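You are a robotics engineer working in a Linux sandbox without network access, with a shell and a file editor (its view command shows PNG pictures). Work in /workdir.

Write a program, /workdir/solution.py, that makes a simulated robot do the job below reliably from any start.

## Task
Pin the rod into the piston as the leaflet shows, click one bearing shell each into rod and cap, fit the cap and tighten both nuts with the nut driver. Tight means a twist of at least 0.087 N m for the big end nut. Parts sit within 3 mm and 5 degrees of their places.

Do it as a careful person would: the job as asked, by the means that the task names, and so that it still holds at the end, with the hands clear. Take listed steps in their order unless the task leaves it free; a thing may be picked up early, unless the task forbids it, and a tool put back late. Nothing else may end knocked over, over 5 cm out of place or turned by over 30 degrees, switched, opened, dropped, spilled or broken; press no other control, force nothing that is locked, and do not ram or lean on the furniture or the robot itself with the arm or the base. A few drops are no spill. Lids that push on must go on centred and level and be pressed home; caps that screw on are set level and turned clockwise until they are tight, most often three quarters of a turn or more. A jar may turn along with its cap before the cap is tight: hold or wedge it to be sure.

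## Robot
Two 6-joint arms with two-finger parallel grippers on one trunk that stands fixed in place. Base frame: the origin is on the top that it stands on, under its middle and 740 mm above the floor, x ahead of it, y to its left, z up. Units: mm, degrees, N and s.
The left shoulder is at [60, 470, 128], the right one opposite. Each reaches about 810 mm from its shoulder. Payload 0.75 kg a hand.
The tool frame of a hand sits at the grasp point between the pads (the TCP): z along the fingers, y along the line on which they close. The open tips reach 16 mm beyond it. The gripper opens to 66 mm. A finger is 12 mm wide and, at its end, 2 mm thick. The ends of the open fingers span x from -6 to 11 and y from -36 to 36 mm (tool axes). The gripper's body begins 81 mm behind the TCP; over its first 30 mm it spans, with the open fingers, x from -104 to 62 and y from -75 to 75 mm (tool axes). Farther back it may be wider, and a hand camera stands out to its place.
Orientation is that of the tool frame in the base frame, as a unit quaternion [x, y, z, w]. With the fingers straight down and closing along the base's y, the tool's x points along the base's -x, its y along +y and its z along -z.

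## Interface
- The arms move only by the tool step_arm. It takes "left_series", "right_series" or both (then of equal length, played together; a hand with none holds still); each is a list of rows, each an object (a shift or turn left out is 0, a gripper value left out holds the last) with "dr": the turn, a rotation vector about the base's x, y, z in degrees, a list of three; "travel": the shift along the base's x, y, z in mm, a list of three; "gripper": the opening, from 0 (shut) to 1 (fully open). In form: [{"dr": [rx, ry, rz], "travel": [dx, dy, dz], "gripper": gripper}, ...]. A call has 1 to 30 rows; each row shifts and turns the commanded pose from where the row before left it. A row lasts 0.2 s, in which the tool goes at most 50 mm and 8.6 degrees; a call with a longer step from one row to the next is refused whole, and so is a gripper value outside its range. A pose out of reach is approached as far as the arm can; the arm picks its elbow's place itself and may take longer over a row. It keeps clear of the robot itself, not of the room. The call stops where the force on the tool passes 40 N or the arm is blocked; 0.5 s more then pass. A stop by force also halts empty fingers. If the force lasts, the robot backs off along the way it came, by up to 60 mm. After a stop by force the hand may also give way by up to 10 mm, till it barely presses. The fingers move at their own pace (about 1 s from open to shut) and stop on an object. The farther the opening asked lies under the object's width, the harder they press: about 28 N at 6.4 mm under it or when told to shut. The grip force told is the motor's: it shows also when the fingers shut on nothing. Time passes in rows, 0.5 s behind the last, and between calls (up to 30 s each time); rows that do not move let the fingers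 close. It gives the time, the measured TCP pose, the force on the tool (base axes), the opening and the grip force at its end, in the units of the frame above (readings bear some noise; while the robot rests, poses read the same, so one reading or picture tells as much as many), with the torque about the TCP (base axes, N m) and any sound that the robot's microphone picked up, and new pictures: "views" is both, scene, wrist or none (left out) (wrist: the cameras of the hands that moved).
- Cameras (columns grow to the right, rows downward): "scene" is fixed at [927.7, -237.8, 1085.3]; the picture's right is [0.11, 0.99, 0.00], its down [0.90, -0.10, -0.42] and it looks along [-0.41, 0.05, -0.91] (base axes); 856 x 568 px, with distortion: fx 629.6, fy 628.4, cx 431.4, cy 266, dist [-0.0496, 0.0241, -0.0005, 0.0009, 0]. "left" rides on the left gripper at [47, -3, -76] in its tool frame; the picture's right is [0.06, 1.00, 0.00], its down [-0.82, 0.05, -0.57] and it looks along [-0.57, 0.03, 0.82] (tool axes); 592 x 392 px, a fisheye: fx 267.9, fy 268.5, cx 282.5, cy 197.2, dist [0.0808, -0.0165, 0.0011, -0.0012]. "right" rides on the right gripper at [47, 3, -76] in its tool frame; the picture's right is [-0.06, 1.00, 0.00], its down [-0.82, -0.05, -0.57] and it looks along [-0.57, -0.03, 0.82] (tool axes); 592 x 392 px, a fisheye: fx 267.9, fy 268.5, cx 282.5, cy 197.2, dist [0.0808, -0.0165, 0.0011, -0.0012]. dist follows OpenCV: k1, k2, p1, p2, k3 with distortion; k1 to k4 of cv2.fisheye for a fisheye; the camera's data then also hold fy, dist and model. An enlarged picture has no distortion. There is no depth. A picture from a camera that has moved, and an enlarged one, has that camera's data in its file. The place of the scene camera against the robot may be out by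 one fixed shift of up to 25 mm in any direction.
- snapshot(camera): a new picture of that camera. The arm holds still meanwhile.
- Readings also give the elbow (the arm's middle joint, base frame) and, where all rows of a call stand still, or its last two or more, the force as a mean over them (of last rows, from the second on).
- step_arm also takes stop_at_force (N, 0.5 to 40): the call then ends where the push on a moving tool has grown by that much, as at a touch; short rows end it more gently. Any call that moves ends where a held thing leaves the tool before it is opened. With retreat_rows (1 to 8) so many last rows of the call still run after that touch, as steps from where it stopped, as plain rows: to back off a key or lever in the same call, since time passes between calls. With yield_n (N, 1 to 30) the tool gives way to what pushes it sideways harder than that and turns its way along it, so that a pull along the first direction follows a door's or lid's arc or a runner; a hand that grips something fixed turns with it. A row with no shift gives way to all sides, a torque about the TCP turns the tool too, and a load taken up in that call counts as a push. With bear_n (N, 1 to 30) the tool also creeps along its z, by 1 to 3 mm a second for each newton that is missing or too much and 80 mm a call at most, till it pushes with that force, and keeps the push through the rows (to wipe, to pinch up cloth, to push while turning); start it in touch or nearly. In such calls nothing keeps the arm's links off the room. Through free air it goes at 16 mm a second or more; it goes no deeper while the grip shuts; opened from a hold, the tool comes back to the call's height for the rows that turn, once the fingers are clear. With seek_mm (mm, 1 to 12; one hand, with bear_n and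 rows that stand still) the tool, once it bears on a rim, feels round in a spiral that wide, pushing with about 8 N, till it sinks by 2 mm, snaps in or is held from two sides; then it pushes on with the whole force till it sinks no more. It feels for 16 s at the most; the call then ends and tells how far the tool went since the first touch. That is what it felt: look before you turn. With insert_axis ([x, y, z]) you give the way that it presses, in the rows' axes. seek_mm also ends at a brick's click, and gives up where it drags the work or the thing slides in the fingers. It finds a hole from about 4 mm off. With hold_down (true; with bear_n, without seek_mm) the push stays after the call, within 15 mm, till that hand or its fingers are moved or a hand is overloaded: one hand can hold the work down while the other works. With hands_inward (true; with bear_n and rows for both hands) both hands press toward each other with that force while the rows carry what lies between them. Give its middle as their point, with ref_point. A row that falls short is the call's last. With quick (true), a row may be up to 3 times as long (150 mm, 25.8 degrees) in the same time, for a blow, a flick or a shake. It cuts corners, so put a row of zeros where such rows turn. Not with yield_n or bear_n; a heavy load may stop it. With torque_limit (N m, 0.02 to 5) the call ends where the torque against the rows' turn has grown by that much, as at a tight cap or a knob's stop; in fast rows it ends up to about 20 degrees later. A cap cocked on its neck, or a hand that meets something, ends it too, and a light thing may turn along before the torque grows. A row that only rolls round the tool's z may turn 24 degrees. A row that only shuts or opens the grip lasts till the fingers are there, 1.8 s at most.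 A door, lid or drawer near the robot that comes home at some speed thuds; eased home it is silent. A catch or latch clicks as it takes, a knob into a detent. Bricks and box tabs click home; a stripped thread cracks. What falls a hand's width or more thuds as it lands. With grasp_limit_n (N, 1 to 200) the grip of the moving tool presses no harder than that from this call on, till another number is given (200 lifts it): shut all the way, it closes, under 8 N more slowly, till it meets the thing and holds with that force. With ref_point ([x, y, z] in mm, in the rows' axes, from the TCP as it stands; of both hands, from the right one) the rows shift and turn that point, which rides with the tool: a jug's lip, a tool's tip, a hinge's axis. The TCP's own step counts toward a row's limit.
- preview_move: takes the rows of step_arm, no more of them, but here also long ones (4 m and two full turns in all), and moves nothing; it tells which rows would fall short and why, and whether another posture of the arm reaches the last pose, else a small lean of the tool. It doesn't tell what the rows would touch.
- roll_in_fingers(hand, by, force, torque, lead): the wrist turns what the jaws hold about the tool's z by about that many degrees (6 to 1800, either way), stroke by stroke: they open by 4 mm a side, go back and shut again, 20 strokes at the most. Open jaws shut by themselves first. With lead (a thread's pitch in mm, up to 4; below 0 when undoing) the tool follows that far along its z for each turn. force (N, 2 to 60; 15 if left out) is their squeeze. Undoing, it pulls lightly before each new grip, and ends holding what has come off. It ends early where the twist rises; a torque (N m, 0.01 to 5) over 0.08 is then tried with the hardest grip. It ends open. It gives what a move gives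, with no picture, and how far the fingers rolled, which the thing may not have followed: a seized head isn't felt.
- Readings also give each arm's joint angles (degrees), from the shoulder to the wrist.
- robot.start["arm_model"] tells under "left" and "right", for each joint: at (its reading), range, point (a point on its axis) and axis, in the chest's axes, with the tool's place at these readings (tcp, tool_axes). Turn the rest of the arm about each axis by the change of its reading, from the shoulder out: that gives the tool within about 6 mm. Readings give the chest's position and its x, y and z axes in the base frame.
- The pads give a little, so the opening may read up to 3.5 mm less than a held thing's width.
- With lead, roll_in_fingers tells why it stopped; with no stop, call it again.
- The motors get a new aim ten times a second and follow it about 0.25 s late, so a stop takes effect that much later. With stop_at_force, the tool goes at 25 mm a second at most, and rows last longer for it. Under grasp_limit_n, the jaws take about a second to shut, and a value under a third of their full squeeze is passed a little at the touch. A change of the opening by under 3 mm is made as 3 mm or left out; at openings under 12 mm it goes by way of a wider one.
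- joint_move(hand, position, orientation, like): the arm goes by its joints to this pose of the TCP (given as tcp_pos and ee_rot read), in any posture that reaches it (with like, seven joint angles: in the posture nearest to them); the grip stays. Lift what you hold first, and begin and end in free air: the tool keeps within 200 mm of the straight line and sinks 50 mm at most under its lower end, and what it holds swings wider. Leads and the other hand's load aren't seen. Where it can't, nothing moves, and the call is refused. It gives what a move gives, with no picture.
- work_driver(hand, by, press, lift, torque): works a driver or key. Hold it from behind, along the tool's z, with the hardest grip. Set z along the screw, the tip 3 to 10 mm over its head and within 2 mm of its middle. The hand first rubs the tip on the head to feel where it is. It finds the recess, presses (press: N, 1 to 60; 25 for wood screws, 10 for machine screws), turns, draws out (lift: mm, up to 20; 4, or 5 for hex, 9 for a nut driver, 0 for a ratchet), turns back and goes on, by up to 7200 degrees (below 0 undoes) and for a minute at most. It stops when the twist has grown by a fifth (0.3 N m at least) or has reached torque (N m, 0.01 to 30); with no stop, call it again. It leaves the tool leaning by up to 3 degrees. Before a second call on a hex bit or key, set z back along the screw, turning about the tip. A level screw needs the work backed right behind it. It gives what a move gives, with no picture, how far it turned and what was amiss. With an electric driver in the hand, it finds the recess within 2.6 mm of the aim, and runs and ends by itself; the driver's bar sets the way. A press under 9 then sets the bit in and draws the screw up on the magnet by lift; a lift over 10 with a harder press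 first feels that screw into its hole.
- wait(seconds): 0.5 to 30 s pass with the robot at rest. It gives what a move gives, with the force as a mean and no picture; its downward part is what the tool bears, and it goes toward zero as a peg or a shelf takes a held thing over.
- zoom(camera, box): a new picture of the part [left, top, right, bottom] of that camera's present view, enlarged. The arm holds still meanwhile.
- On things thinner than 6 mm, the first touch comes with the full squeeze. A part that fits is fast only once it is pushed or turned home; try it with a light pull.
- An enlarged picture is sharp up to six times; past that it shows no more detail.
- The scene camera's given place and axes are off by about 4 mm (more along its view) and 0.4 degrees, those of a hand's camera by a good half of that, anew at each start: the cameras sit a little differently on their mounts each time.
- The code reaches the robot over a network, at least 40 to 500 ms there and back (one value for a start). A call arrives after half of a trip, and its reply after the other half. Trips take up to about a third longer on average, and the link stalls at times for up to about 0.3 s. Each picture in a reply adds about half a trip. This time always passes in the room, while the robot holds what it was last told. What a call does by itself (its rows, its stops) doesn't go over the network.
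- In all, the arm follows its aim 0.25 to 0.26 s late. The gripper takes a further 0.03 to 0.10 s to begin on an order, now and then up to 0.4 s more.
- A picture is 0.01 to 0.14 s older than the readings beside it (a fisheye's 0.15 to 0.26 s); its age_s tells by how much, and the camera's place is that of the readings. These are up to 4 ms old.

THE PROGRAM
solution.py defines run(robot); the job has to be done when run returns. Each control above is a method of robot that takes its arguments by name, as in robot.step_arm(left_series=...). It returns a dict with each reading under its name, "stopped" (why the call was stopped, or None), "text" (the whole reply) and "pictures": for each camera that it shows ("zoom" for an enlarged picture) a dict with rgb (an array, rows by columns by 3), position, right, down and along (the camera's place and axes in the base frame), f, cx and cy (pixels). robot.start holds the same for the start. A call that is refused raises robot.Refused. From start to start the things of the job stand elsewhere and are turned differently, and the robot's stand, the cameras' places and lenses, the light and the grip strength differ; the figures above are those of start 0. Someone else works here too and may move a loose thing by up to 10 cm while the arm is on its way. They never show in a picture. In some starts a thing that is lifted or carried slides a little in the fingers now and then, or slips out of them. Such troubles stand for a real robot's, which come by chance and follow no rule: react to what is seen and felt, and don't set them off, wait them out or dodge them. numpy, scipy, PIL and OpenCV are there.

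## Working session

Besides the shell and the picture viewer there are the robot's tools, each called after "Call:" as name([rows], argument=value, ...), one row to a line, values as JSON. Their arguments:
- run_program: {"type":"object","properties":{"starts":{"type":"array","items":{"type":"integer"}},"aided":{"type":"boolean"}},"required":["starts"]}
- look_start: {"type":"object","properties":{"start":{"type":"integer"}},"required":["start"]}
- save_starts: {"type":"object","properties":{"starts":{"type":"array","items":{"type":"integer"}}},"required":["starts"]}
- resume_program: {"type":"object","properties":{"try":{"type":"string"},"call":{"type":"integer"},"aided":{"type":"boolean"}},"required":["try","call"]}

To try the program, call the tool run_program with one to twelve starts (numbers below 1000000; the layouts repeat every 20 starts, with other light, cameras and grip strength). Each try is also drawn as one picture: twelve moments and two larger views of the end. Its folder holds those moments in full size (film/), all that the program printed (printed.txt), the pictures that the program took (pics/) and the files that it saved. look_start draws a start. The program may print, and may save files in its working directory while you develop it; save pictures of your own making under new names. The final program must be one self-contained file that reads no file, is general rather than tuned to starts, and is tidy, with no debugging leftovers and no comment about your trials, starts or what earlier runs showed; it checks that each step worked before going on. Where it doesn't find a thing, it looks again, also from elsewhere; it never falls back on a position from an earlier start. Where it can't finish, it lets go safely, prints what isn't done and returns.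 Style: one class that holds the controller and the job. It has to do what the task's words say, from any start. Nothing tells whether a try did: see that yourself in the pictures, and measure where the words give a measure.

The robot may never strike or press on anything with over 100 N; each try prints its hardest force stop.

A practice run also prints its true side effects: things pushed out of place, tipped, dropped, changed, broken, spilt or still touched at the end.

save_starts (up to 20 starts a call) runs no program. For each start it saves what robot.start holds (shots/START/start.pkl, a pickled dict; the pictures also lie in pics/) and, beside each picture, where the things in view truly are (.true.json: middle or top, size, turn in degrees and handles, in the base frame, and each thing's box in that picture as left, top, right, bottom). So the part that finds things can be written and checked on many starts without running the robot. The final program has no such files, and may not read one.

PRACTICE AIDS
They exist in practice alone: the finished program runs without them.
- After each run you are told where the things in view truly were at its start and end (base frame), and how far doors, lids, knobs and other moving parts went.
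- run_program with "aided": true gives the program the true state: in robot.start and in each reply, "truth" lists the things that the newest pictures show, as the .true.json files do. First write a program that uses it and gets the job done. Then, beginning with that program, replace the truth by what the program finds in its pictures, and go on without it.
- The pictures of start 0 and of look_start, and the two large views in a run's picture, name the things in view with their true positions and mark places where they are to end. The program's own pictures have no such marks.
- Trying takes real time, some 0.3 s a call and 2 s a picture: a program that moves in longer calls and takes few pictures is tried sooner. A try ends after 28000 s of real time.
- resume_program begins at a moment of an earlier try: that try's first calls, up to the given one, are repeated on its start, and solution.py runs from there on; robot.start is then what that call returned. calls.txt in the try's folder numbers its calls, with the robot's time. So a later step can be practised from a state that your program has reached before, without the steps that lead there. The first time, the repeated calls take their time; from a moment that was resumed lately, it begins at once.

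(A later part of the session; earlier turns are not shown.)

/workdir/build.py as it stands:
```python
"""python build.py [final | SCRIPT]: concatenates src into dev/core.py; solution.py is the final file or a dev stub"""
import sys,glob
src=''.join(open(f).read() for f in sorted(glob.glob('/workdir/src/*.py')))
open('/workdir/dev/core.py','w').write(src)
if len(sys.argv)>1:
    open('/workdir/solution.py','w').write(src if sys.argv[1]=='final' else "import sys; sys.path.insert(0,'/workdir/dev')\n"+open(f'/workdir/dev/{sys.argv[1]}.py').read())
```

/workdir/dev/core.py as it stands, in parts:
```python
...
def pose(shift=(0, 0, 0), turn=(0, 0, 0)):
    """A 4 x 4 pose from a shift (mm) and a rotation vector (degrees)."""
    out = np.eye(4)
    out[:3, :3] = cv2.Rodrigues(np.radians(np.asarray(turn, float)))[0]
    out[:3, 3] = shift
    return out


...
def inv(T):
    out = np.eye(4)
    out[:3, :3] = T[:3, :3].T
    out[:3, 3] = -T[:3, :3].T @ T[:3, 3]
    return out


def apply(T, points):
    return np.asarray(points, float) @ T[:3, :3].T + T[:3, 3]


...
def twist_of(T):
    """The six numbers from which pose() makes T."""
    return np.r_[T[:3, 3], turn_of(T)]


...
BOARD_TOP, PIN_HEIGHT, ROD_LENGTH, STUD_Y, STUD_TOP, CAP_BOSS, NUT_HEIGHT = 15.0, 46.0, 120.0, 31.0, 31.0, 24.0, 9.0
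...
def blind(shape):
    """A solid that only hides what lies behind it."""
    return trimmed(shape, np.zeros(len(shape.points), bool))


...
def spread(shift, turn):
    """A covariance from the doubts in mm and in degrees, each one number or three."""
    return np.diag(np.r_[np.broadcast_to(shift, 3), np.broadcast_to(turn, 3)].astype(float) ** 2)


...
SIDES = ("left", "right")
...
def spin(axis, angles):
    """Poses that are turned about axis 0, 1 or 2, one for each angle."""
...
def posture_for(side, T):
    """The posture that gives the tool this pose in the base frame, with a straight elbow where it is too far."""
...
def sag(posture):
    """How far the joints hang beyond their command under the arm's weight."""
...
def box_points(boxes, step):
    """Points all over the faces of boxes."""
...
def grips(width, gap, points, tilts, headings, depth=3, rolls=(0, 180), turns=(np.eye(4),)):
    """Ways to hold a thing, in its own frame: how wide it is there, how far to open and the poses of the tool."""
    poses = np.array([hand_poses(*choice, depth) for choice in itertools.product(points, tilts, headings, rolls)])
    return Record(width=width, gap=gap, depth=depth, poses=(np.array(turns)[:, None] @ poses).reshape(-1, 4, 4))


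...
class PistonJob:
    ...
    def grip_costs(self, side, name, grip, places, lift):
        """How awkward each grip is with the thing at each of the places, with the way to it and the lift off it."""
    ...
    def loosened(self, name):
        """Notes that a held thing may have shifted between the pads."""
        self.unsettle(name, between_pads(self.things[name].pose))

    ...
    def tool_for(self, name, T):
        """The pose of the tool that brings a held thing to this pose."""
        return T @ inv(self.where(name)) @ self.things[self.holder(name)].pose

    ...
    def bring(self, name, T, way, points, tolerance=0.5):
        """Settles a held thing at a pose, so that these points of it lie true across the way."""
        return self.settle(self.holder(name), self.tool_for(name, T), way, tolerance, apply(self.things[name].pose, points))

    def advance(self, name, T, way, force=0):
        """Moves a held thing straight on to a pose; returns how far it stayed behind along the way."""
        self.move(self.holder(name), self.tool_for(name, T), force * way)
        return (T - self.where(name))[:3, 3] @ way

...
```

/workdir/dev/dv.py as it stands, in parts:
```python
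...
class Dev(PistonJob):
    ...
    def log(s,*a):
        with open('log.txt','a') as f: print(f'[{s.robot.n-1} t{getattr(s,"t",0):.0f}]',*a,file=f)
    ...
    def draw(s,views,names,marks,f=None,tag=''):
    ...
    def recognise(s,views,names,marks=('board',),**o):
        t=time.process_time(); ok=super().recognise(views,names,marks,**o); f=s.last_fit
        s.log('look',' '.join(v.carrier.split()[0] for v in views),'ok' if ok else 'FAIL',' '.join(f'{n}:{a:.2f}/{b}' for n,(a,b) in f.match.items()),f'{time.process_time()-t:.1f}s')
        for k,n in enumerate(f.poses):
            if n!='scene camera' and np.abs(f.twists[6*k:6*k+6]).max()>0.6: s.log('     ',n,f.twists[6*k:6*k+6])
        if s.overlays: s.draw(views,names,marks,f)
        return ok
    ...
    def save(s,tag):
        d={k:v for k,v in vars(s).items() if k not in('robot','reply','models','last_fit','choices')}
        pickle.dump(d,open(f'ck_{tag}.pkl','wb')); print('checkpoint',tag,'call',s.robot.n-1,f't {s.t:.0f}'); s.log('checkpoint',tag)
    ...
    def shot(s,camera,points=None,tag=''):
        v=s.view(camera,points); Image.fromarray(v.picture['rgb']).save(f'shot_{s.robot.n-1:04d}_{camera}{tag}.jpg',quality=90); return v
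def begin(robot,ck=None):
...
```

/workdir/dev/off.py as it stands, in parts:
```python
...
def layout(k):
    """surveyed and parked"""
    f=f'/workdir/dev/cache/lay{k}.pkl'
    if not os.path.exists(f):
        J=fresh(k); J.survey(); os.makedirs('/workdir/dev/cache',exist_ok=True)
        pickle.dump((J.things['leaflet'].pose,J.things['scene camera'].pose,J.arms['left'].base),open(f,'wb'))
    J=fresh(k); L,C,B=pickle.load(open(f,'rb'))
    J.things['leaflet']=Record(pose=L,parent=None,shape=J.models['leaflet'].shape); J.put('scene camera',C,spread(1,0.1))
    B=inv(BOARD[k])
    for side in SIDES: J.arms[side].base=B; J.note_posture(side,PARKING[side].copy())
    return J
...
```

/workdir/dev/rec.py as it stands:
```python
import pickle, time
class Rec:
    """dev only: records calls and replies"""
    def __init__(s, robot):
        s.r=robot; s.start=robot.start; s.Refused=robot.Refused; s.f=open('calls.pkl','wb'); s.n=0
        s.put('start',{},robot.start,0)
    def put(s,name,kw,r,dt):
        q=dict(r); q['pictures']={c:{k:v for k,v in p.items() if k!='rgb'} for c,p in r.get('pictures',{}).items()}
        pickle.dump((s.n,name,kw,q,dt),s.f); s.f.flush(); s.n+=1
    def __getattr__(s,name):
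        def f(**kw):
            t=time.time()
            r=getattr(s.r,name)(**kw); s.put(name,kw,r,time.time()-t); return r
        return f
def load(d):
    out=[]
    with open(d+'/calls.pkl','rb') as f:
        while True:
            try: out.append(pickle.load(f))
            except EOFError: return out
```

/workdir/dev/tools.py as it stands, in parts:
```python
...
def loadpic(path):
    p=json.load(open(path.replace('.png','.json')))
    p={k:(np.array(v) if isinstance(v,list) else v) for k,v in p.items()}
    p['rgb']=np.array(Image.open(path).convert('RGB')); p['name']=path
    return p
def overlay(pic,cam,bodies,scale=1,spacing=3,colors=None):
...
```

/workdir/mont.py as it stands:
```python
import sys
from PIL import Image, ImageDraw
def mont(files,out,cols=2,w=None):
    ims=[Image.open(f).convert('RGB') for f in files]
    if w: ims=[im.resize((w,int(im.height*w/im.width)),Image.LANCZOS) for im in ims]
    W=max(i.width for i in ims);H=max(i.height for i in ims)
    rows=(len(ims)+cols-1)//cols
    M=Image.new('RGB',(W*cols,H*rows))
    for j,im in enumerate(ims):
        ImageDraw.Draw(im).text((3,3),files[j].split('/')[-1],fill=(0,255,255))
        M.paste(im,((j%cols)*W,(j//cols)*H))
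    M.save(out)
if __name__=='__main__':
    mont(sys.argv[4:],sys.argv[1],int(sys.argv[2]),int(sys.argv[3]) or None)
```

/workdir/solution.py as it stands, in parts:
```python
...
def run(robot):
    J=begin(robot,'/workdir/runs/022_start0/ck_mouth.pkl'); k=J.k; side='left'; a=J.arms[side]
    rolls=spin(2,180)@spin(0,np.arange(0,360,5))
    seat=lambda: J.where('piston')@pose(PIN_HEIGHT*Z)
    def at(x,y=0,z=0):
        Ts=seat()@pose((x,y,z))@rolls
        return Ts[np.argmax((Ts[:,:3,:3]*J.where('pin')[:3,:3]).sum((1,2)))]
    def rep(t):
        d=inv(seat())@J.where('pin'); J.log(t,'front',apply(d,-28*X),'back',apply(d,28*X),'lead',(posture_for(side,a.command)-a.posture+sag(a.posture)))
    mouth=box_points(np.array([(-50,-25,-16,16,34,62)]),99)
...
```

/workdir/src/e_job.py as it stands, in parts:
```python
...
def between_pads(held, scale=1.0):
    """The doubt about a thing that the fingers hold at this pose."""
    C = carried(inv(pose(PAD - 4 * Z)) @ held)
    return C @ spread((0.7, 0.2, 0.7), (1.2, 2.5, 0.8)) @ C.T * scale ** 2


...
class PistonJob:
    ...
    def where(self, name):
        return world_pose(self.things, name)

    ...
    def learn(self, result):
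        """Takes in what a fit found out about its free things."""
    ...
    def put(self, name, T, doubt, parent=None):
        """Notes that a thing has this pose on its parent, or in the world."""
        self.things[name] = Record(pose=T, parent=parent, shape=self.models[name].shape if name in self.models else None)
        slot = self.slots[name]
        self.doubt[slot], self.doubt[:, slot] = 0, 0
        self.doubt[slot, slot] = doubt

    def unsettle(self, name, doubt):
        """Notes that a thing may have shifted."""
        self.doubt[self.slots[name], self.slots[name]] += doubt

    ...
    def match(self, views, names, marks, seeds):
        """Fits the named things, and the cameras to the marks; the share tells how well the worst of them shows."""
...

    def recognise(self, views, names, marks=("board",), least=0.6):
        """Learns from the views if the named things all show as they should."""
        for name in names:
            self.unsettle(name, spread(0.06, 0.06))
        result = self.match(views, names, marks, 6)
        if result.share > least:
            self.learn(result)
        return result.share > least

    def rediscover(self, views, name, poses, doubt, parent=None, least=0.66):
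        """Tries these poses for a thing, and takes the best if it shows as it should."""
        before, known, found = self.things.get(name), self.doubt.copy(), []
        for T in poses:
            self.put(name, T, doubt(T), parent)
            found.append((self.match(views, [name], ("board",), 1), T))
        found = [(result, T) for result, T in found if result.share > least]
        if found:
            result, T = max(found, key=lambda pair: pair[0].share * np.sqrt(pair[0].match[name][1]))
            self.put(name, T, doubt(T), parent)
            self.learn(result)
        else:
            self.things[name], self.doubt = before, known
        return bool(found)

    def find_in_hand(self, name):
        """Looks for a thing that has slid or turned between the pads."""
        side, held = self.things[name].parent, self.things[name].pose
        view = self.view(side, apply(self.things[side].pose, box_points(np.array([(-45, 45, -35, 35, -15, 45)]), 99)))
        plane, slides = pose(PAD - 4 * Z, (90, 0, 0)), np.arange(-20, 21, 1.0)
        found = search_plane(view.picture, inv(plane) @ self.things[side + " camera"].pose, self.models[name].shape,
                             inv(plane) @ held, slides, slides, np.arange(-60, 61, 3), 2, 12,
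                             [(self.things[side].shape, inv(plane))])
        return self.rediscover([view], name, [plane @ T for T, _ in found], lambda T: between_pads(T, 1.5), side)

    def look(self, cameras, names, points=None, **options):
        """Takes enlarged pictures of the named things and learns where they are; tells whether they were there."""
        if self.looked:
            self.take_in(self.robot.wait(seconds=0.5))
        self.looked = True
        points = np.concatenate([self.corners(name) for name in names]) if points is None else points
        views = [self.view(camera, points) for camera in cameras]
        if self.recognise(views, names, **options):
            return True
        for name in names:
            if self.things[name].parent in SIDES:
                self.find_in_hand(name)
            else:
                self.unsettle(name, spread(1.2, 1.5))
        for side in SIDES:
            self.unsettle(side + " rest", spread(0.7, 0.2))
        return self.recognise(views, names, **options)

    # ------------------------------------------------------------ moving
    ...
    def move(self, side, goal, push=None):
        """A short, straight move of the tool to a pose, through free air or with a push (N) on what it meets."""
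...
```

```bash
cd /workdir; cat runs/029*/log.txt | cut -c1-180; ls runs/029*/ | grep jpg | tr '\n' ' '
```

```text
[125 t198] look left scene FAIL pin:0.20/49 board:0.91/1017 piston:0.74/415 0.7s
[125 t198]       pin [ 0.15 -0.25  0.33  0.3   0.78  0.41]
[126 t198] rediscover pin True [ 5.99 -9.17 -0.09  0.28  0.07 -0.4 ] 0.5s
[126 t198] look left scene ok pin:0.93/211 board:0.90/1022 piston:0.77/416 0.2s
[126 t198]       pin [ 0.62 -0.23 -0.02  0.11 -0.01 -0.12]
[126 t198] look front [-45.83  -1.41   6.99] back [-101.82   -0.94    7.69] lead [-0.08 -1.25  0.71  0.53 -0.11 -0.67]
[126 t198] piston [ 0.41 -0.28  0.54 -0.09 -0.05 -0.23]
[126 t198] observer 14.01262981709911 tilt 36 head 77 x [-0.18 -0.78 -0.59] at [-53. -79. 113.]
[130 t207] look left right FAIL pin:0.95/156 board:0.53/207 piston:0.57/126 0.7s
[131 t207] rediscover pin True [-2.71  2.41  0.27  0.19  0.75 -2.92] 0.5s
[131 t207] look left right FAIL pin:0.62/92 board:0.63/252 piston:0.57/128 1.0s
[131 t207]       pin [ 1.01 -0.5   0.03  0.02 -0.09  0.35]
[131 t207]       piston [ 0.02  0.32 -0.25 -0.11  0.03  0.65]
[131 t207]       right [ 0.13 -0.43 -0.63  0.07  0.04 -0.18]
[131 t207] look front [-31.79   2.22  -5.5 ] back [-87.7    3.26  -2.44] lead [-0.06  0.94 -0.58  0.58 -0.03 -0.68]
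[131 t207] piston [ 0.38 -0.24  0.48 -0.06 -0.05 -0.24]
[134 t213] look left right FAIL pin:0.50/82 board:0.66/77 piston:0.66/149 1.0s
[134 t213]       pin [ 0.31 -1.87 -0.4   0.31 -0.41  2.81]
[134 t213]       right [ 0.03 -0.61 -0.18  0.07 -0.   -0.09]
[135 t213] rediscover pin True [ 0.32 -0.11 -0.01 -0.02 -0.04  0.04] 0.5s
[135 t213] look left right FAIL pin:0.46/56 board:0.66/76 piston:0.66/150 0.9s
[135 t213]       pin [ 0.84 -0.2  -0.01 -0.19 -0.18 -0.16]
[135 t213]       right [ 0.03 -0.62 -0.15  0.06  0.01 -0.08]
[135 t213] look front [-31.24   1.45  -5.54] back [-87.17   2.27  -2.79] lead [-0.05  0.72 -0.36  0.1   0.03 -0.13]
[135 t213] piston [ 0.38 -0.23  0.48 -0.06 -0.04 -0.23]
[141 t225] settle left 0.64 in 6
[141 t225] 58.5 front [-30.65   2.21   0.63] back [-86.65   2.28   0.53] lead [ 0.16  0.95 -0.62 -0.29  0.    0.29]
[143 t225] look left right FAIL pin:0.92/155 board:0.70/62 piston:0.47/82 1.0s
[143 t225]       pin [ 2.35 -1.97 -0.23  0.14 -0.68  2.52]
[143 t225]       piston [-1.01  0.02  0.04  0.2   0.35 -0.62]
[144 t225] rediscover pin False  0.5s
[144 t225] look left right FAIL pin:0.93/159 board:0.81/62 piston:0.55/102 1.0s
[144 t225]       pin [ 2.34 -1.97 -0.23  0.13 -0.69  2.52]
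[144 t225]       piston [-2.32  0.5   0.69  0.03 -0.12  0.03]
[144 t225] look front [-30.65   2.21   0.63] back [-86.65   2.28   0.53] lead [ 0.16  0.95 -0.62 -0.29  0.    0.29]
[144 t225] piston [ 0.38 -0.23  0.48 -0.06 -0.04 -0.23]
[144 t225] checkpoint near
[145 t231] 2.2 front [-27.45   2.84  -0.65] back [-83.45   2.7   -0.7 ] lead [ 0.41  0.84 -0.67 -0.32  0.24  0.51]
[147 t231] look left right FAIL pin:0.88/148 board:0.86/59 piston:0.59/101 1.2s
[147 t231]       pin [ 2.37 -1.97 -0.22  0.   -0.69  2.47]
[147 t231]       piston [-0.98 -1.46 -0.27  0.27 -0.03 -0.89]
[148 t231] rediscover pin True [-1.1   0.34  0.04  0.    0.14 -0.18] 0.6s
[148 t231] look left right FAIL pin:0.47/69 board:0.60/58 piston:0.54/101 1.0s
[148 t231]       pin [ 0.72 -0.17  0.11  0.1  -0.03 -0.15]
[148 t231]       piston [-1.1  -1.81  0.22  0.31  0.01 -0.84]
[148 t231] look front [-26.54   2.39  -1.02] back [-82.54   2.35  -0.86] lead [ 0.41  0.84 -0.67 -0.32  0.24  0.51]
[148 t231] piston [ 0.38 -0.23  0.48 -0.06 -0.04 -0.23]
[149 t237] (-53, 1) front [-26.33  -0.31  -1.32] back [-82.33  -0.6   -1.05] lead [ 0.23  0.68 -0.28  0.32 -0.16  0.18]
[150 t238] (-50, 1) front [-26.02  -2.84  -0.88] back [-82.02  -2.63  -0.61] lead [ 0.85  0.81 -0.46  0.62 -0.4   0.04]
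[151 t240] (-50, 2.5) front [-25.84  -3.13  -0.82] back [-81.84  -2.88  -0.72] lead [ 1.26 -1.05  0.16  0.51 -0.18  0.03]
[152 t241] (-50, 4.0) front [-25.73  -3.24  -0.53] back [-81.73  -2.76  -0.45] lead [ 1.6  -0.99 -0.68  0.52  0.01  0.06]
[154 t241] look left right ok pin:0.96/151 board:0.77/36 piston:0.68/73 1.0s
[154 t241]       pin [ 3.29 -2.   -0.28 -0.21 -0.88  1.83]
[154 t241]       piston [ 0.06  0.08  0.44 -0.22 -0.37  1.05]
[154 t241]       right [ 0.95 -0.84  0.56  0.05 -0.1   0.06]
[154 t241] look front [-28.94  -1.84   2.4 ] back [-84.92  -1.33   1.08] lead [ 1.6  -0.99 -0.68  0.52  0.01  0.06]
[154 t241] piston [ 0.43 -0.15  0.92 -0.28 -0.41  0.82]
[154 t241] checkpoint in
look_0125_left.jpg look_0125_scene.jpg look_0126_left.jpg look_0126_left_re.jpg look_0126_scene.jpg look_0130_left.jpg look_0130_right.jpg look_0131_left.jpg look_0131_left_re.jpg look_0131_right.jpg look_0134_left.jpg look_0134_right.jpg look_0135_left.jpg look_0135_left_re.jpg look_0135_right.jpg look_0143_left.jpg look_0143_right.jpg look_0144_left.jpg look_0144_left_re.jpg look_0144_right.jpg look_0147_left.jpg look_0147_right.jpg look_0148_left.jpg look_0148_left_re.jpg look_0148_right.jpg look_0154_left.jpg look_0154_right.jpg 
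```

```bash
cd /workdir; R=runs/029_start0; python mont.py pics/m.png 1 0 $R/look_0147_right.jpg $R/look_0147_left.jpg
```

```text
(no output)
```

View /workdir/pics/m.png

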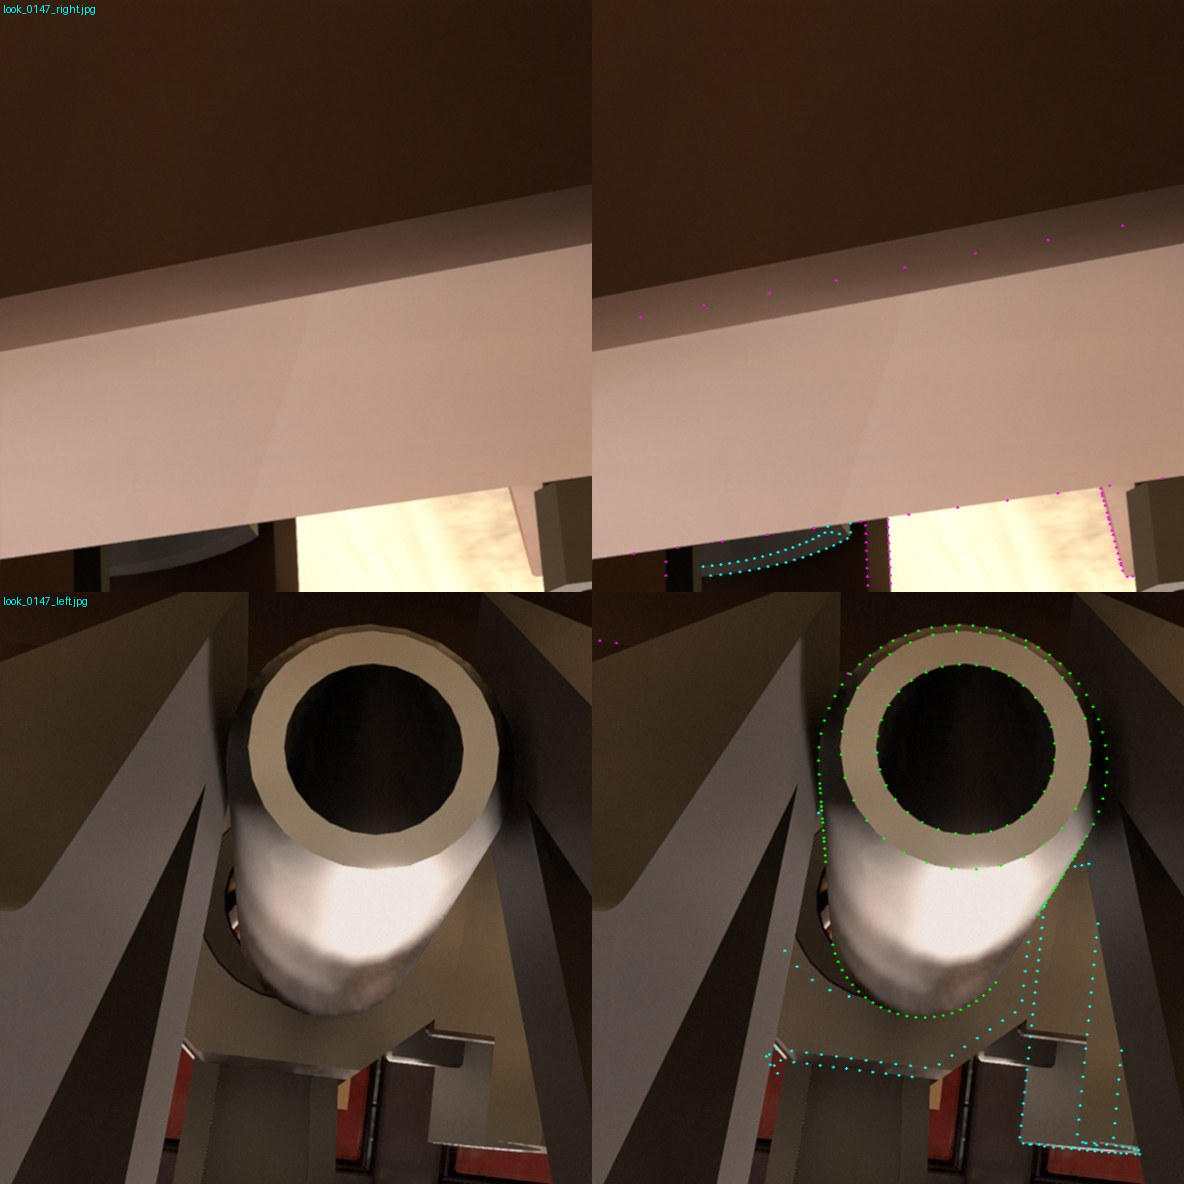

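```bash
cd /workdir; python - <<'E'
p='src/e_job.py'; s=open(p).read()
a=s.index('    def recognise('); b=s.index('    def rediscover(')
s=s[:a]+'''    def recognise(self, views, names, marks=("board",), least=0.6):
        """Learns from the views if the named things all show as they should; returns those that do not."""
        for name in names:
            self.unsettle(name, spread(0.06, 0.06))
        result = self.match(views, names, marks, 6)
        if result.share > least:
            self.learn(result)
        return [name for name in names if result.match.get(name, (0, 0))[0] <= least]

'''+s[b:]
s=s.replace('''        if self.recognise(views, names, **options):
            return True
        for name in names:
            if self.things[name].parent in SIDES:
                self.find_in_hand(name)
            else:
                self.unsettle(name, spread(1.2, 1.5))
        for side in SIDES:
            self.unsettle(side + " rest", spread(0.7, 0.2))
        return self.recognise(views, names, **options)
''','''        astray = self.recognise(views, names, **options)
        for name in astray:
            if self.things[name].parent in SIDES:
                self.find_in_hand(name)
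            else:
                self.unsettle(name, spread(1.2, 1.5))
        return not (astray and self.recognise(views, names, **options))
''')
s=s.replace('''        return self.rediscover([view], name, [plane @ T for T, _ in found], lambda T: between_pads(T, 1.5), side)''','''        return self.rediscover([view], name, [held] + [plane @ T for T, _ in found], lambda T: between_pads(T, 2), side)''')
s=s.replace('''            self.put(name, T, doubt(T), parent)
            self.learn(result)
''','''            self.put(name, T, doubt(T), parent)
            self.learn(result)
            self.unsettle(name, doubt(T) / 4)
''')
open(p,'w').write(s)
p='dev/dv.py'; s=open(p).read()
s=s.replace("'ok' if ok else 'FAIL'","'ok' if not ok and f.share>0.6 else 'FAIL'")
open(p,'w').write(s)
E
cat > dev/x4.py <<'E'
from dv import *
def run(robot):
    J=begin(robot,'/workdir/runs/022_start0/ck_mouth.pkl'); k=J.k; side='left'; a=J.arms[side]
    rolls=spin(2,180)@spin(0,np.arange(0,360,5))
    seat=lambda: J.where('piston')@pose(PIN_HEIGHT*Z)
    def at(x,y=0,z=0):
        Ts=seat()@pose((x,y,z))@rolls
        return Ts[np.argmax((Ts[:,:3,:3]*J.where('pin')[:3,:3]).sum((1,2)))]
    def rep(t):
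        d=inv(seat())@J.where('pin'); J.log(t,'front',apply(d,-28*X),'back',apply(d,28*X),'lead',(posture_for(side,a.command)-a.posture+sag(a.posture)))
    mouth=box_points(np.array([(-70,-25,-16,16,34,62)]),99)
    def see(cams=(side,'scene'),pts=None):
        J.unsettle('piston',spread((0.5,0.5,0.05),(0.1,0.1,1))); J.unsettle('rod',spread(0.5,0.4)); J.loosened('pin')
        J.look(cams,['pin','piston'],pts); rep('look'); J.log('piston',twist_of(J.where('piston')))
    pts=np.array([-28*X])
    J.move(side,pose(-8*X)@J.things[side].pose); see()
    J.move(side,J.tool_for('pin',at(-88,0,-3))); see(); v=J.shot(side,box_points(np.array([(-29,-29,-16,16,34,62)]),99)); J.draw([v],['pin','piston'],['board'],None,'_mouth')
    J.move(side,J.tool_for('pin',at(-63,2))); see(); see((side,),mouth)
    J.bring('pin',at(-58.5,2.2),X,pts,0.7); rep('58.5'); see((side,),mouth); J.save('near')
    for y in (2.2,1.6,1.0,0.5,0,-0.5):
        short=J.advance('pin',at(-55.5,y),X,1); rep(y); see((side,),mouth)
        if short<0.5: break
    f=1
    for x in (-53,-50,-45,-40):
        for n in range(3):
            short=J.advance('pin',at(x),X,f); rep((x,f))
            if short<2: break
            f+=1.5
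        else: break
    see((side,),mouth); J.save('in')
E
python build.py x4
```

```text
(no output)
```

Call:
resume_program(try="022_start0", call=122)

```text
start 0: the program ran to its end; ended at 243 s after 38 calls; force stops 0; side effects: pr pin is still touched; picture: runs/030_start0/film.png
truly, at the start (base frame, mm): forged piston rod middle [485.0, -130.0, 100.0], turned 90.0 degrees; wrist pin middle [615.0, -120.0, 35.0], turned 90.0 degrees; big end cap middle [485.0, 190.0, 34.0], turned 90.0 degrees; bearing shell middle [615.0, -240.0, 35.0], turned 90.0 degrees; bearing shell middle [515.0, -240.0, 35.0], turned 90.0 degrees; big end nut middle [395.0, 108.0, 20.0], turned 117.0 degrees; big end nut middle [457.0, 264.0, 20.0], turned -54.0 degrees; mailer leaflet middle [233.0, -860.0, 173.0], turned 90.0 degrees; piston leaflet middle [243.0, -34.0, 133.0], turned 90.0 degrees; stubby nut driver middle [575.0, 310.0, 64.0], turned 90.0 degrees; piston parts board middle [535.0, 30.0, 81.0], turned 90.0 degrees; slipper piston middle [555.0, 30.0, 41.0], turned 90.0 degrees; cylinder head leaflet middle [27.0, -860.0, 173.0], turned 90.0 degrees
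truly, at the end (base frame, mm): forged piston rod middle [556.0, 30.0, 113.0], turned 90.0 degrees; wrist pin middle [499.0, 26.0, 46.0], turned -94.0 degrees; big end cap middle [485.0, 190.0, 34.0], turned 90.0 degrees; bearing shell middle [615.0, -241.0, 35.0], turned 90.0 degrees; bearing shell middle [515.0, -240.0, 35.0], turned 90.0 degrees; big end nut middle [457.0, 264.0, 20.0], turned -54.0 degrees; piston parts board middle [535.0, 30.0, 81.0], turned 90.0 degrees; slipper piston middle [556.0, 30.0, 41.0], turned 90.0 degrees; piston leaflet middle [243.0, -34.0, 133.0], turned 90.0 degrees; stubby nut driver middle [575.0, 310.0, 64.0], turned 90.0 degrees
checkpoint near call 144 t 221
checkpoint in call 160 t 242
```

```bash
cd /workdir; cat runs/030*/log.txt | cut -c1-180; ls runs/030*/ | grep jpg | tr '\n' ' '
```

```text
[125 t198] look left scene FAIL piston:0.73/415 pin:0.16/39 board:0.92/1020 0.6s
[126 t198] rediscover pin True [ 6.19 -9.23 -0.08  0.28  0.08 -0.43] 0.6s
[126 t198] look left scene ok piston:0.76/410 pin:0.93/212 board:0.89/1012 0.1s
[126 t198] look front [-45.83  -1.32   7.47] back [-101.83   -0.92    8.05] lead [-0.03 -1.18  0.59  0.45 -0.11 -0.56]
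[126 t198] piston [ 0.22 -0.1   0.11 -0.05 -0.   -0.26]
[129 t203] look left scene ok piston:0.72/430 pin:0.95/244 board:0.93/1013 0.7s
[129 t203]       pin [-0.05  0.08  0.06  0.64  0.07 -0.15]
[129 t203] look front [-61.21   0.11  -4.21] back [-117.21    0.13   -3.85] lead [ 0.01 -1.08  0.56  0.53 -0.56 -0.3 ]
[129 t203] piston [ 0.21 -0.22  0.19 -0.07  0.05 -0.14]
[133 t207] look left scene ok piston:0.74/419 pin:0.91/193 board:0.92/1030 0.6s
[133 t207] look front [-34.12   4.16  -1.5 ] back [-90.12   3.79  -1.36] lead [-0.04  0.89 -0.59 -0.31  0.02  0.25]
[133 t207] piston [ 0.11 -0.11  0.04 -0.08 -0.04 -0.2 ]
[135 t210] look left FAIL piston:0.51/76 pin:0.93/165 board:0.00/0 0.4s
[135 t210] look left FAIL piston:0.50/76 pin:0.93/165 board:0.00/0 0.5s
[135 t210] look front [-33.82   3.69  -2.01] back [-89.82   3.29  -1.88] lead [-0.03  0.72 -0.37 -0.31 -0.05  0.24]
[135 t210] piston [ 0.11 -0.11  0.04 -0.08 -0.04 -0.2 ]
[143 t221] settle left 0.65 in 8
[143 t221] 58.5 front [-31.14   2.8    0.01] back [-87.14   2.74  -0.02] lead [ 0.2   0.98 -0.75 -0.24  0.1   0.37]
[144 t221] look left FAIL piston:0.51/66 pin:0.95/169 board:0.15/2 0.5s
[144 t221]       piston [-0.07 -0.35  0.79  0.   -0.03  0.01]
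[144 t221] look left FAIL piston:0.52/67 pin:0.95/169 board:0.17/2 0.5s
[144 t221]       piston [-0.12 -0.37  0.8  -0.01 -0.03  0.01]
[144 t221] look front [-31.14   2.8    0.01] back [-87.14   2.74  -0.02] lead [ 0.2   0.98 -0.75 -0.24  0.1   0.37]
[144 t221] piston [ 0.11 -0.11  0.04 -0.08 -0.04 -0.2 ]
[144 t221] checkpoint near
[145 t224] 2.2 front [-28.87   2.45  -1.11] back [-84.87   2.39  -0.95] lead [ 0.47  1.01 -0.93 -0.04  0.26  0.44]
[146 t224] look left FAIL piston:0.53/69 pin:0.94/165 board:0.38/3 0.6s
[146 t224] look left FAIL piston:0.52/67 pin:0.95/167 board:0.38/3 0.6s
[146 t224] look front [-28.87   2.45  -1.11] back [-84.87   2.39  -0.95] lead [ 0.47  1.01 -0.93 -0.04  0.26  0.44]
[146 t224] piston [ 0.11 -0.11  0.04 -0.08 -0.04 -0.2 ]
[147 t227] 1.6 front [-28.19   0.86  -0.72] back [-84.19   0.76  -0.56] lead [ 0.5   0.74 -0.36  0.45  0.02  0.16]
[148 t227] look left FAIL piston:0.55/71 pin:0.92/163 board:0.45/5 0.5s
[148 t227]       pin [ 0.18 -0.03 -0.04  0.61 -0.05 -0.18]
[148 t227]       piston [-0.28 -0.67  0.27 -0.74 -0.08  0.67]
[148 t227] look left FAIL piston:0.49/64 pin:0.92/163 board:0.42/5 0.6s
[148 t227]       pin [ 0.18 -0.03 -0.04  0.62 -0.06 -0.18]
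[148 t227]       piston [ 0.05  0.09  0.07 -0.    0.19  1.08]
[148 t227] look front [-28.19   0.86  -0.72] back [-84.19   0.76  -0.56] lead [ 0.5   0.74 -0.36  0.45  0.02  0.16]
[148 t227] piston [ 0.11 -0.11  0.04 -0.08 -0.04 -0.2 ]
[149 t230] 1.0 front [-28.07   0.6   -0.49] back [-84.06   0.5   -0.42] lead [ 0.48 -1.08 -0.38  0.35  0.01  0.25]
[150 t230] look left FAIL piston:0.60/75 pin:0.92/163 board:0.50/5 0.6s
[150 t230]       pin [ 0.18 -0.03 -0.04  0.64 -0.06 -0.18]
[150 t230] look left FAIL piston:0.57/74 pin:0.92/163 board:0.50/5 0.6s
[150 t230]       pin [ 0.18 -0.03 -0.04  0.65 -0.06 -0.18]
[150 t230] look front [-28.07   0.6   -0.49] back [-84.06   0.5   -0.42] lead [ 0.48 -1.08 -0.38  0.35  0.01  0.25]
[150 t230] piston [ 0.11 -0.11  0.04 -0.08 -0.04 -0.2 ]
[151 t233] 0.5 front [-28.01  -0.6    0.81] back [-84.    -0.32   0.79] lead [ 0.48  0.88 -0.47  0.28  0.15 -0.14]
[152 t233] look left ok piston:0.63/79 pin:0.91/158 board:0.69/9 0.7s
[152 t233]       piston [ 0.98 -0.53 -0.07  0.05  0.05  0.12]
[152 t233] look front [-29.2    0.08   0.6 ] back [-85.2    0.43   0.8 ] lead [ 0.48  0.88 -0.47  0.28  0.15 -0.14]
[152 t233] piston [ 1.09 -0.64 -0.02 -0.03  0.01 -0.08]
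[153 t235] 0 front [-29.26  -1.27  -0.5 ] back [-85.26  -1.21  -0.48] lead [ 0.33  0.82 -0.5   0.26 -0.01  0.19]
[154 t235] look left ok piston:0.65/76 pin:0.93/168 board:0.70/7 0.4s
[154 t235] look front [-29.34  -1.28  -0.66] back [-85.34  -1.2   -0.67] lead [ 0.33  0.82 -0.5   0.26 -0.01  0.19]
[154 t235] piston [ 1.11 -0.63  0.06 -0.09  0.   -0.04]
[155 t238] -0.5 front [-29.43  -1.41  -0.95] back [-85.43  -1.17  -0.83] lead [ 0.62  0.74 -0.49  0.03 -0.32 -0.15]
[156 t238] look left ok piston:0.65/68 pin:0.93/164 board:0.86/6 0.4s
[156 t238] look front [-29.33  -1.57  -0.99] back [-85.33  -1.45  -0.9 ] lead [ 0.62  0.74 -0.49  0.03 -0.32 -0.15]
[156 t238] piston [ 1.03 -0.47  0.05 -0.1   0.03 -0.1 ]
[157 t240] (-53, 1) front [-29.26  -2.68  -1.39] back [-85.25  -2.63  -1.07] lead [ 0.84  0.83 -0.57  0.3  -0.28  0.35]
[158 t241] (-53, 2.5) front [-29.18  -2.83  -1.12] back [-85.17  -2.85  -0.87] lead [ 1.25 -1.08 -0.47  0.71 -0.31  0.46]
[159 t242] (-53, 4.0) front [-29.08  -3.53  -0.57] back [-85.08  -3.45  -0.36] lead [ 1.64 -1.07 -0.49  0.84 -0.16  0.48]
[160 t242] look left ok piston:0.68/68 pin:0.90/159 board:0.80/8 0.5s
[160 t242] look front [-29.13  -3.56  -0.57] back [-85.13  -3.54  -0.25] lead [ 1.64 -1.07 -0.49  0.84 -0.16  0.48]
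[160 t242] piston [ 1.01 -0.24  0.02 -0.06  0.03  0.  ]
[160 t242] checkpoint in
look_0125_left.jpg look_0125_scene.jpg look_0126_left.jpg look_0126_left_re.jpg look_0126_scene.jpg look_0129_left.jpg look_0129_scene.jpg look_0130_left_mouth.jpg look_0133_left.jpg look_0133_scene.jpg look_0135_left.jpg look_0144_left.jpg look_0146_left.jpg look_0148_left.jpg look_0150_left.jpg look_0152_left.jpg look_0154_left.jpg look_0156_left.jpg look_0160_left.jpg shot_0130_left.jpg 
```

```bash
cd /workdir; R=runs/030_start0; python mont.py pics/m.png 1 0 $R/look_0130_left_mouth.jpg $R/look_0152_left.jpg
```

```text
(no output)
```

View /workdir/pics/m.png

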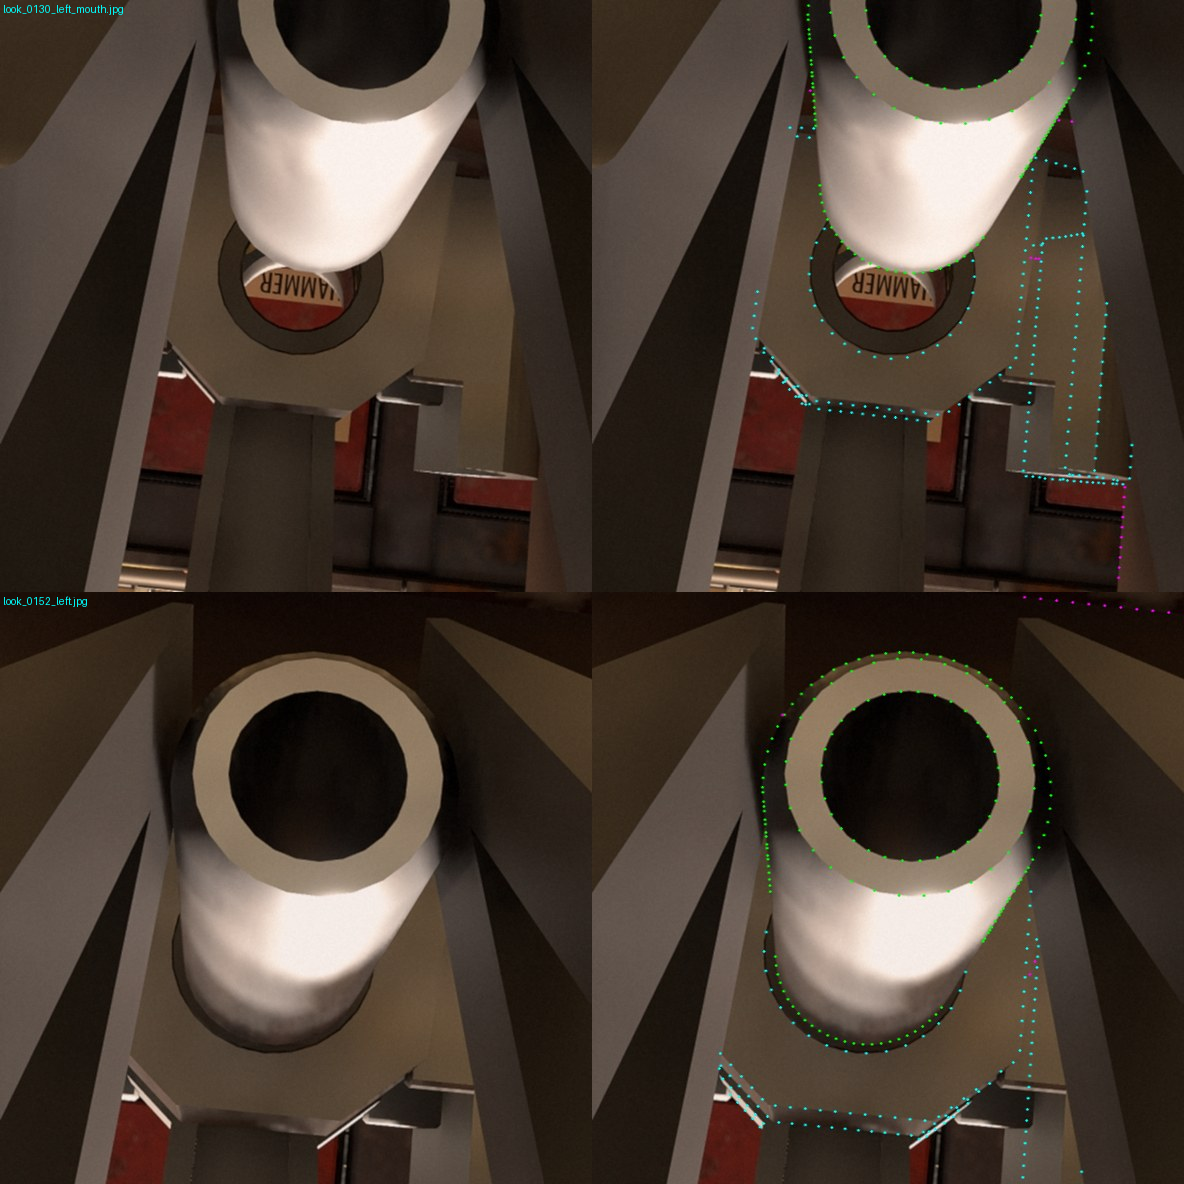

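```bash
cd /workdir
cd dev; cat > st1.py <<'E'
from off import *
import json
for k in range(20):
    t=json.load(open(f'/workdir/shots/{k}/pics/000_scene.true.json'))
    if k==0: print(str(t)[:600])
    L=t if isinstance(t,list) else t.get('things',t)
    print(k,[(x['name'][:8],x.get('turn')) for x in L if any(w in x['name'] for w in('slipper','board'))])
E
python st1.py 2>&1 | cut -c1-700
```

```text
{'time_s': 0.0, 'things': [{'name': 'forged piston rod', 'centre': [485.0, -130.0, 100.0], 'size': [78.0, 20.0, 166.0], 'yaw': 90.0, 'tilt': 0, 'foot_top_z': [16.0, 183.0], 'box': [438, 240, 486, 283]}, {'name': 'wrist pin', 'centre': [615.0, -120.0, 35.0], 'size': [18.0, 18.0, 56.0], 'yaw': 90.0, 'tilt': 90, 'foot_top_z': [26.0, 44.0], 'box': [468, 331, 483, 364]}, {'name': 'big end cap', 'centre': [485.0, 190.0, 34.0], 'size': [78.0, 20.0, 29.0], 'yaw': 90.0, 'tilt': 0, 'foot_top_z': [19.0, 48.0], 'box': [608, 251, 654, 270]}, {'name': 'bearing shell', 'centre': [615.0, -240.0, 35.0], 'size'
0 [('piston p', None), ('slipper ', None)]
1 [('piston p', None), ('slipper ', None)]
2 []
3 [('slipper ', None), ('piston p', None)]
4 [('piston p', None), ('slipper ', None)]
5 [('slipper ', None), ('piston p', None)]
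6 [('piston p', None), ('slipper ', None)]
7 [('piston p', None), ('slipper ', None)]
8 [('piston p', None), ('slipper ', None)]
9 [('piston p', None), ('slipper ', None)]
10 [('piston p', None), ('slipper ', None)]
11 [('piston p', None), ('slipper ', None)]
12 [('piston p', None), ('slipper ', None)]
13 [('piston p', None), ('slipper ', None)]
14 [('piston p', None), ('slipper ', None)]
15 [('slipper ', None), ('piston p', None)]
16 [('slipper ', None), ('piston p', None)]
17 [('piston p', None), ('slipper ', None)]
18 [('piston p', None), ('slipper ', None)]
19 [('piston p', None), ('slipper ', None)]
```

```bash
cd /workdir/dev; sed -i "s/x.get('turn')/x.get('yaw')/" st1.py; python st1.py | tail -20 | tr '\n' ' '
cat > st2.py <<'E'
from off import *
import sys
rolls=spin(0,np.arange(0,360,5))
for k in (0,2,5,9,10,11,16):
    J=layout(k); seat=pose(PIN_HEIGHT*Z)
    J.put('rod',pose(166*Z),spread(1,1))
    g=grips(18,24,[(24,0,0)],range(-30,61,5),(0,),3)
    for side in SIDES:
        out=[]
        for x in (30,20,14,10,6):
            c=J.grip_costs(side,'pin',g,seat@pose(x*X)@rolls,(62-x)*X)
            i,j=np.unravel_index(c.argmin(),c.shape); T=seat@pose(x*X)@rolls[i]@g.poses[j]
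            out.append(f'{x}: {c.min():.0f}'+(f' z{T[:3,2]} cam{T[2,0]:.1f}' if c.min()<40 and x in (20,10) else ''))
        print(k,side,' | '.join(out))
E
python st2.py
```

```text
0 [('piston p', 90.0), ('slipper ', 90.0)] 1 [('piston p', 90.0), ('slipper ', 90.0)] 2 [] 3 [('slipper ', 90.0), ('piston p', 90.0)] 4 [('piston p', 90.0), ('slipper ', 90.0)] 5 [('slipper ', 90.0), ('piston p', 90.0)] 6 [('piston p', 90.0), ('slipper ', 90.0)] 7 [('piston p', 90.0), ('slipper ', 90.0)] 8 [('piston p', 90.0), ('slipper ', 90.0)] 9 [('piston p', 90.0), ('slipper ', 90.0)] 10 [('piston p', 90.0), ('slipper ', 90.0)] 11 [('piston p', 90.0), ('slipper ', 90.0)] 12 [('piston p', 90.0), ('slipper ', 90.0)] 13 [('piston p', 90.0), ('slipper ', 90.0)] 14 [('piston p', 90.0), ('slipper ', 90.0)] 15 [('slipper ', 90.0), ('piston p', 90.0)] 16 [('slipper ', 135.0), ('piston p', 135.0)] 17 [('piston p', 90.0), ('slipper ', 90.0)] 18 [('piston p', 90.0), ('slipper ', 90.0)] 19 [('piston p', 90.0), ('slipper ', 90.0)] 0 left 30: 115 | 20: 107 | 14: 103 | 10: 101 | 6: 102
0 right 30: 102 | 20: 105 | 14: 119 | 10: 102 | 6: 100
2 left 30: 115 | 20: 107 | 14: 103 | 10: 101 | 6: 102
2 right 30: 102 | 20: 105 | 14: 119 | 10: 102 | 6: 100
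5 left 30: 101 | 20: 107 | 14: 108 | 10: 100 | 6: 109
5 right 30: 102 | 20: 102 | 14: 103 | 10: 103 | 6: 103
9 left 30: 101 | 20: 108 | 14: 106 | 10: 102 | 6: 105
9 right 30: 104 | 20: 103 | 14: 101 | 10: 110 | 6: 104
10 left 30: 103 | 20: 100 | 14: 107 | 10: 110 | 6: 104
10 right 30: 101 | 20: 103 | 14: 103 | 10: 117 | 6: 102
11 left 30: 107 | 20: 103 | 14: 110 | 10: 101 | 6: 109
11 right 30: 19 | 20: 42 | 14: 101 | 10: 100 | 6: 101
16 left 30: 0 | 20: 0 z[-0.5   0.   -0.87] cam0.5 | 14: 0 | 10: 21 z[-0.34 -0.77 -0.54] cam0.2 | 6: 114
16 right 30: 101 | 20: 102 | 14: 104 | 10: 100 | 6: 101
```

```bash
cd /workdir
cat dev/tools.py | head -60; cat > dev/m1.py <<'E'
from off import *
J=layout(2); p=loadpic('/workdir/runs/002_start2/pics/006_zoom'); J.overlays=False
J.put('scene camera',J.things['scene camera'].pose,spread(3,0.3))
v=Record(picture=p,carrier='scene camera',mount=np.eye(4))
print(J.recognise([v],['piston'])); C=J.where('scene camera'); P=J.where('piston'); print(twist_of(P))
pickle.dump((p,inv(P)@C),open('/tmp/m1.pkl','wb'))
im=overlay(p,C,[(J.things['piston'].shape,P),(blind(J.things['board'].shape),np.eye(4))],1,3)
Image.fromarray(np.concatenate([p['rgb'][190:480,230:550],im[190:480,230:550]],1)).resize((1600,725),Image.BICUBIC).save('/workdir/pics/m.png')
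E
cd dev; python m1.py
```

```text
import json, glob, pickle, numpy as np, cv2
from PIL import Image
from core import *
def loadpic(path):
    p=json.load(open(path.replace('.png','.json')))
    p={k:(np.array(v) if isinstance(v,list) else v) for k,v in p.items()}
    p['rgb']=np.array(Image.open(path).convert('RGB')); p['name']=path
    return p
def overlay(pic,cam,bodies,scale=1,spacing=3,colors=None):
    im=pic['rgb'].copy()
    if scale!=1: im=cv2.resize(im,None,fx=scale,fy=scale,interpolation=cv2.INTER_CUBIC)
    vis=visible_edges(pic,cam,bodies,spacing)
    cols=[(0,255,0),(0,255,255),(255,0,255),(60,60,255),(255,255,0),(255,0,0)]
    for k,((s,T),ix) in enumerate(zip(bodies,vis)):
        if not len(ix): continue
        px=project(pic,apply(inv(cam)@T,s.points[ix]))
        for u in (px+0.5)*scale-0.5:
            cv2.circle(im,(int(round(u[0]*16)),int(round(u[1]*16))),12,cols[k%6] if colors is None else colors[k],-1,cv2.LINE_AA,4)
    return im
def tile(ims,out,cols=2,w=None):
    if w: ims=[cv2.resize(i,(w,int(i.shape[0]*w/i.shape[1])),interpolation=cv2.INTER_AREA) for i in ims]
    W=max(i.shape[1] for i in ims);H=max(i.shape[0] for i in ims);rows=(len(ims)+cols-1)//cols
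    M=np.zeros((H*rows,W*cols,3),np.uint8)
    for j,i in enumerate(ims): M[(j//cols)*H:(j//cols)*H+i.shape[0],(j%cols)*W:(j%cols)*W+i.shape[1]]=i
    Image.fromarray(M).save(out)
BOARD={s:pose((555,30,0)) for s in range(20)}
BOARD.update({5:pose((505,-20,0)),15:pose((505,-20,0)),9:pose((555,-20,0)),10:pose((555,-70,0)),11:pose((505,-70,0)),16:pose((371.2,-10.9,0),(0,0,45))})
from rec import load
def toolpose(r,h):
    T=np.eye(4); T[:3,:3]=Rotation.from_quat(r[h+'_ee_rot']).as_matrix(); T[:3,3]=r[h+'_tcp_pos']; return T
def runpics(d):
    """[(picture, call name, kwargs, last reply with readings)] in order"""
    files=sorted(glob.glob(d+'/pics/*.png')); out=[]; last=None; used={}
    for n,name,kw,r,dt in load(d):
        if 'left_tcp_pos' in r: last=r
        for c in r['pictures']:
            fs=[f for f in files if f.endswith('_'+c+'.png')]; i=used.get(c,0); used[c]=i+1
            p=loadpic(fs[i]); p['cam']=kw.get('camera',c); p['call']=n; out.append((p,name,kw,last))
    return outTraceback (most recent call last):
  File "/workdir/dev/m1.py", line 2, in <module>
    J=layout(2); p=loadpic('/workdir/runs/002_start2/pics/006_zoom'); J.overlays=False
                   ~~~~~~~^^^^^^^^^^^^^^^^^^^^^^^^^^^^^^^^^^^^^^^^^^
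  File "/workdir/dev/tools.py", line 5, in loadpic
    p=json.load(open(path.replace('.png','.json')))
                ~~~~^^^^^^^^^^^^^^^^^^^^^^^^^^^^^^
FileNotFoundError: [Errno 2] No such file or directory: '/workdir/runs/002_start2/pics/006_zoom'
```

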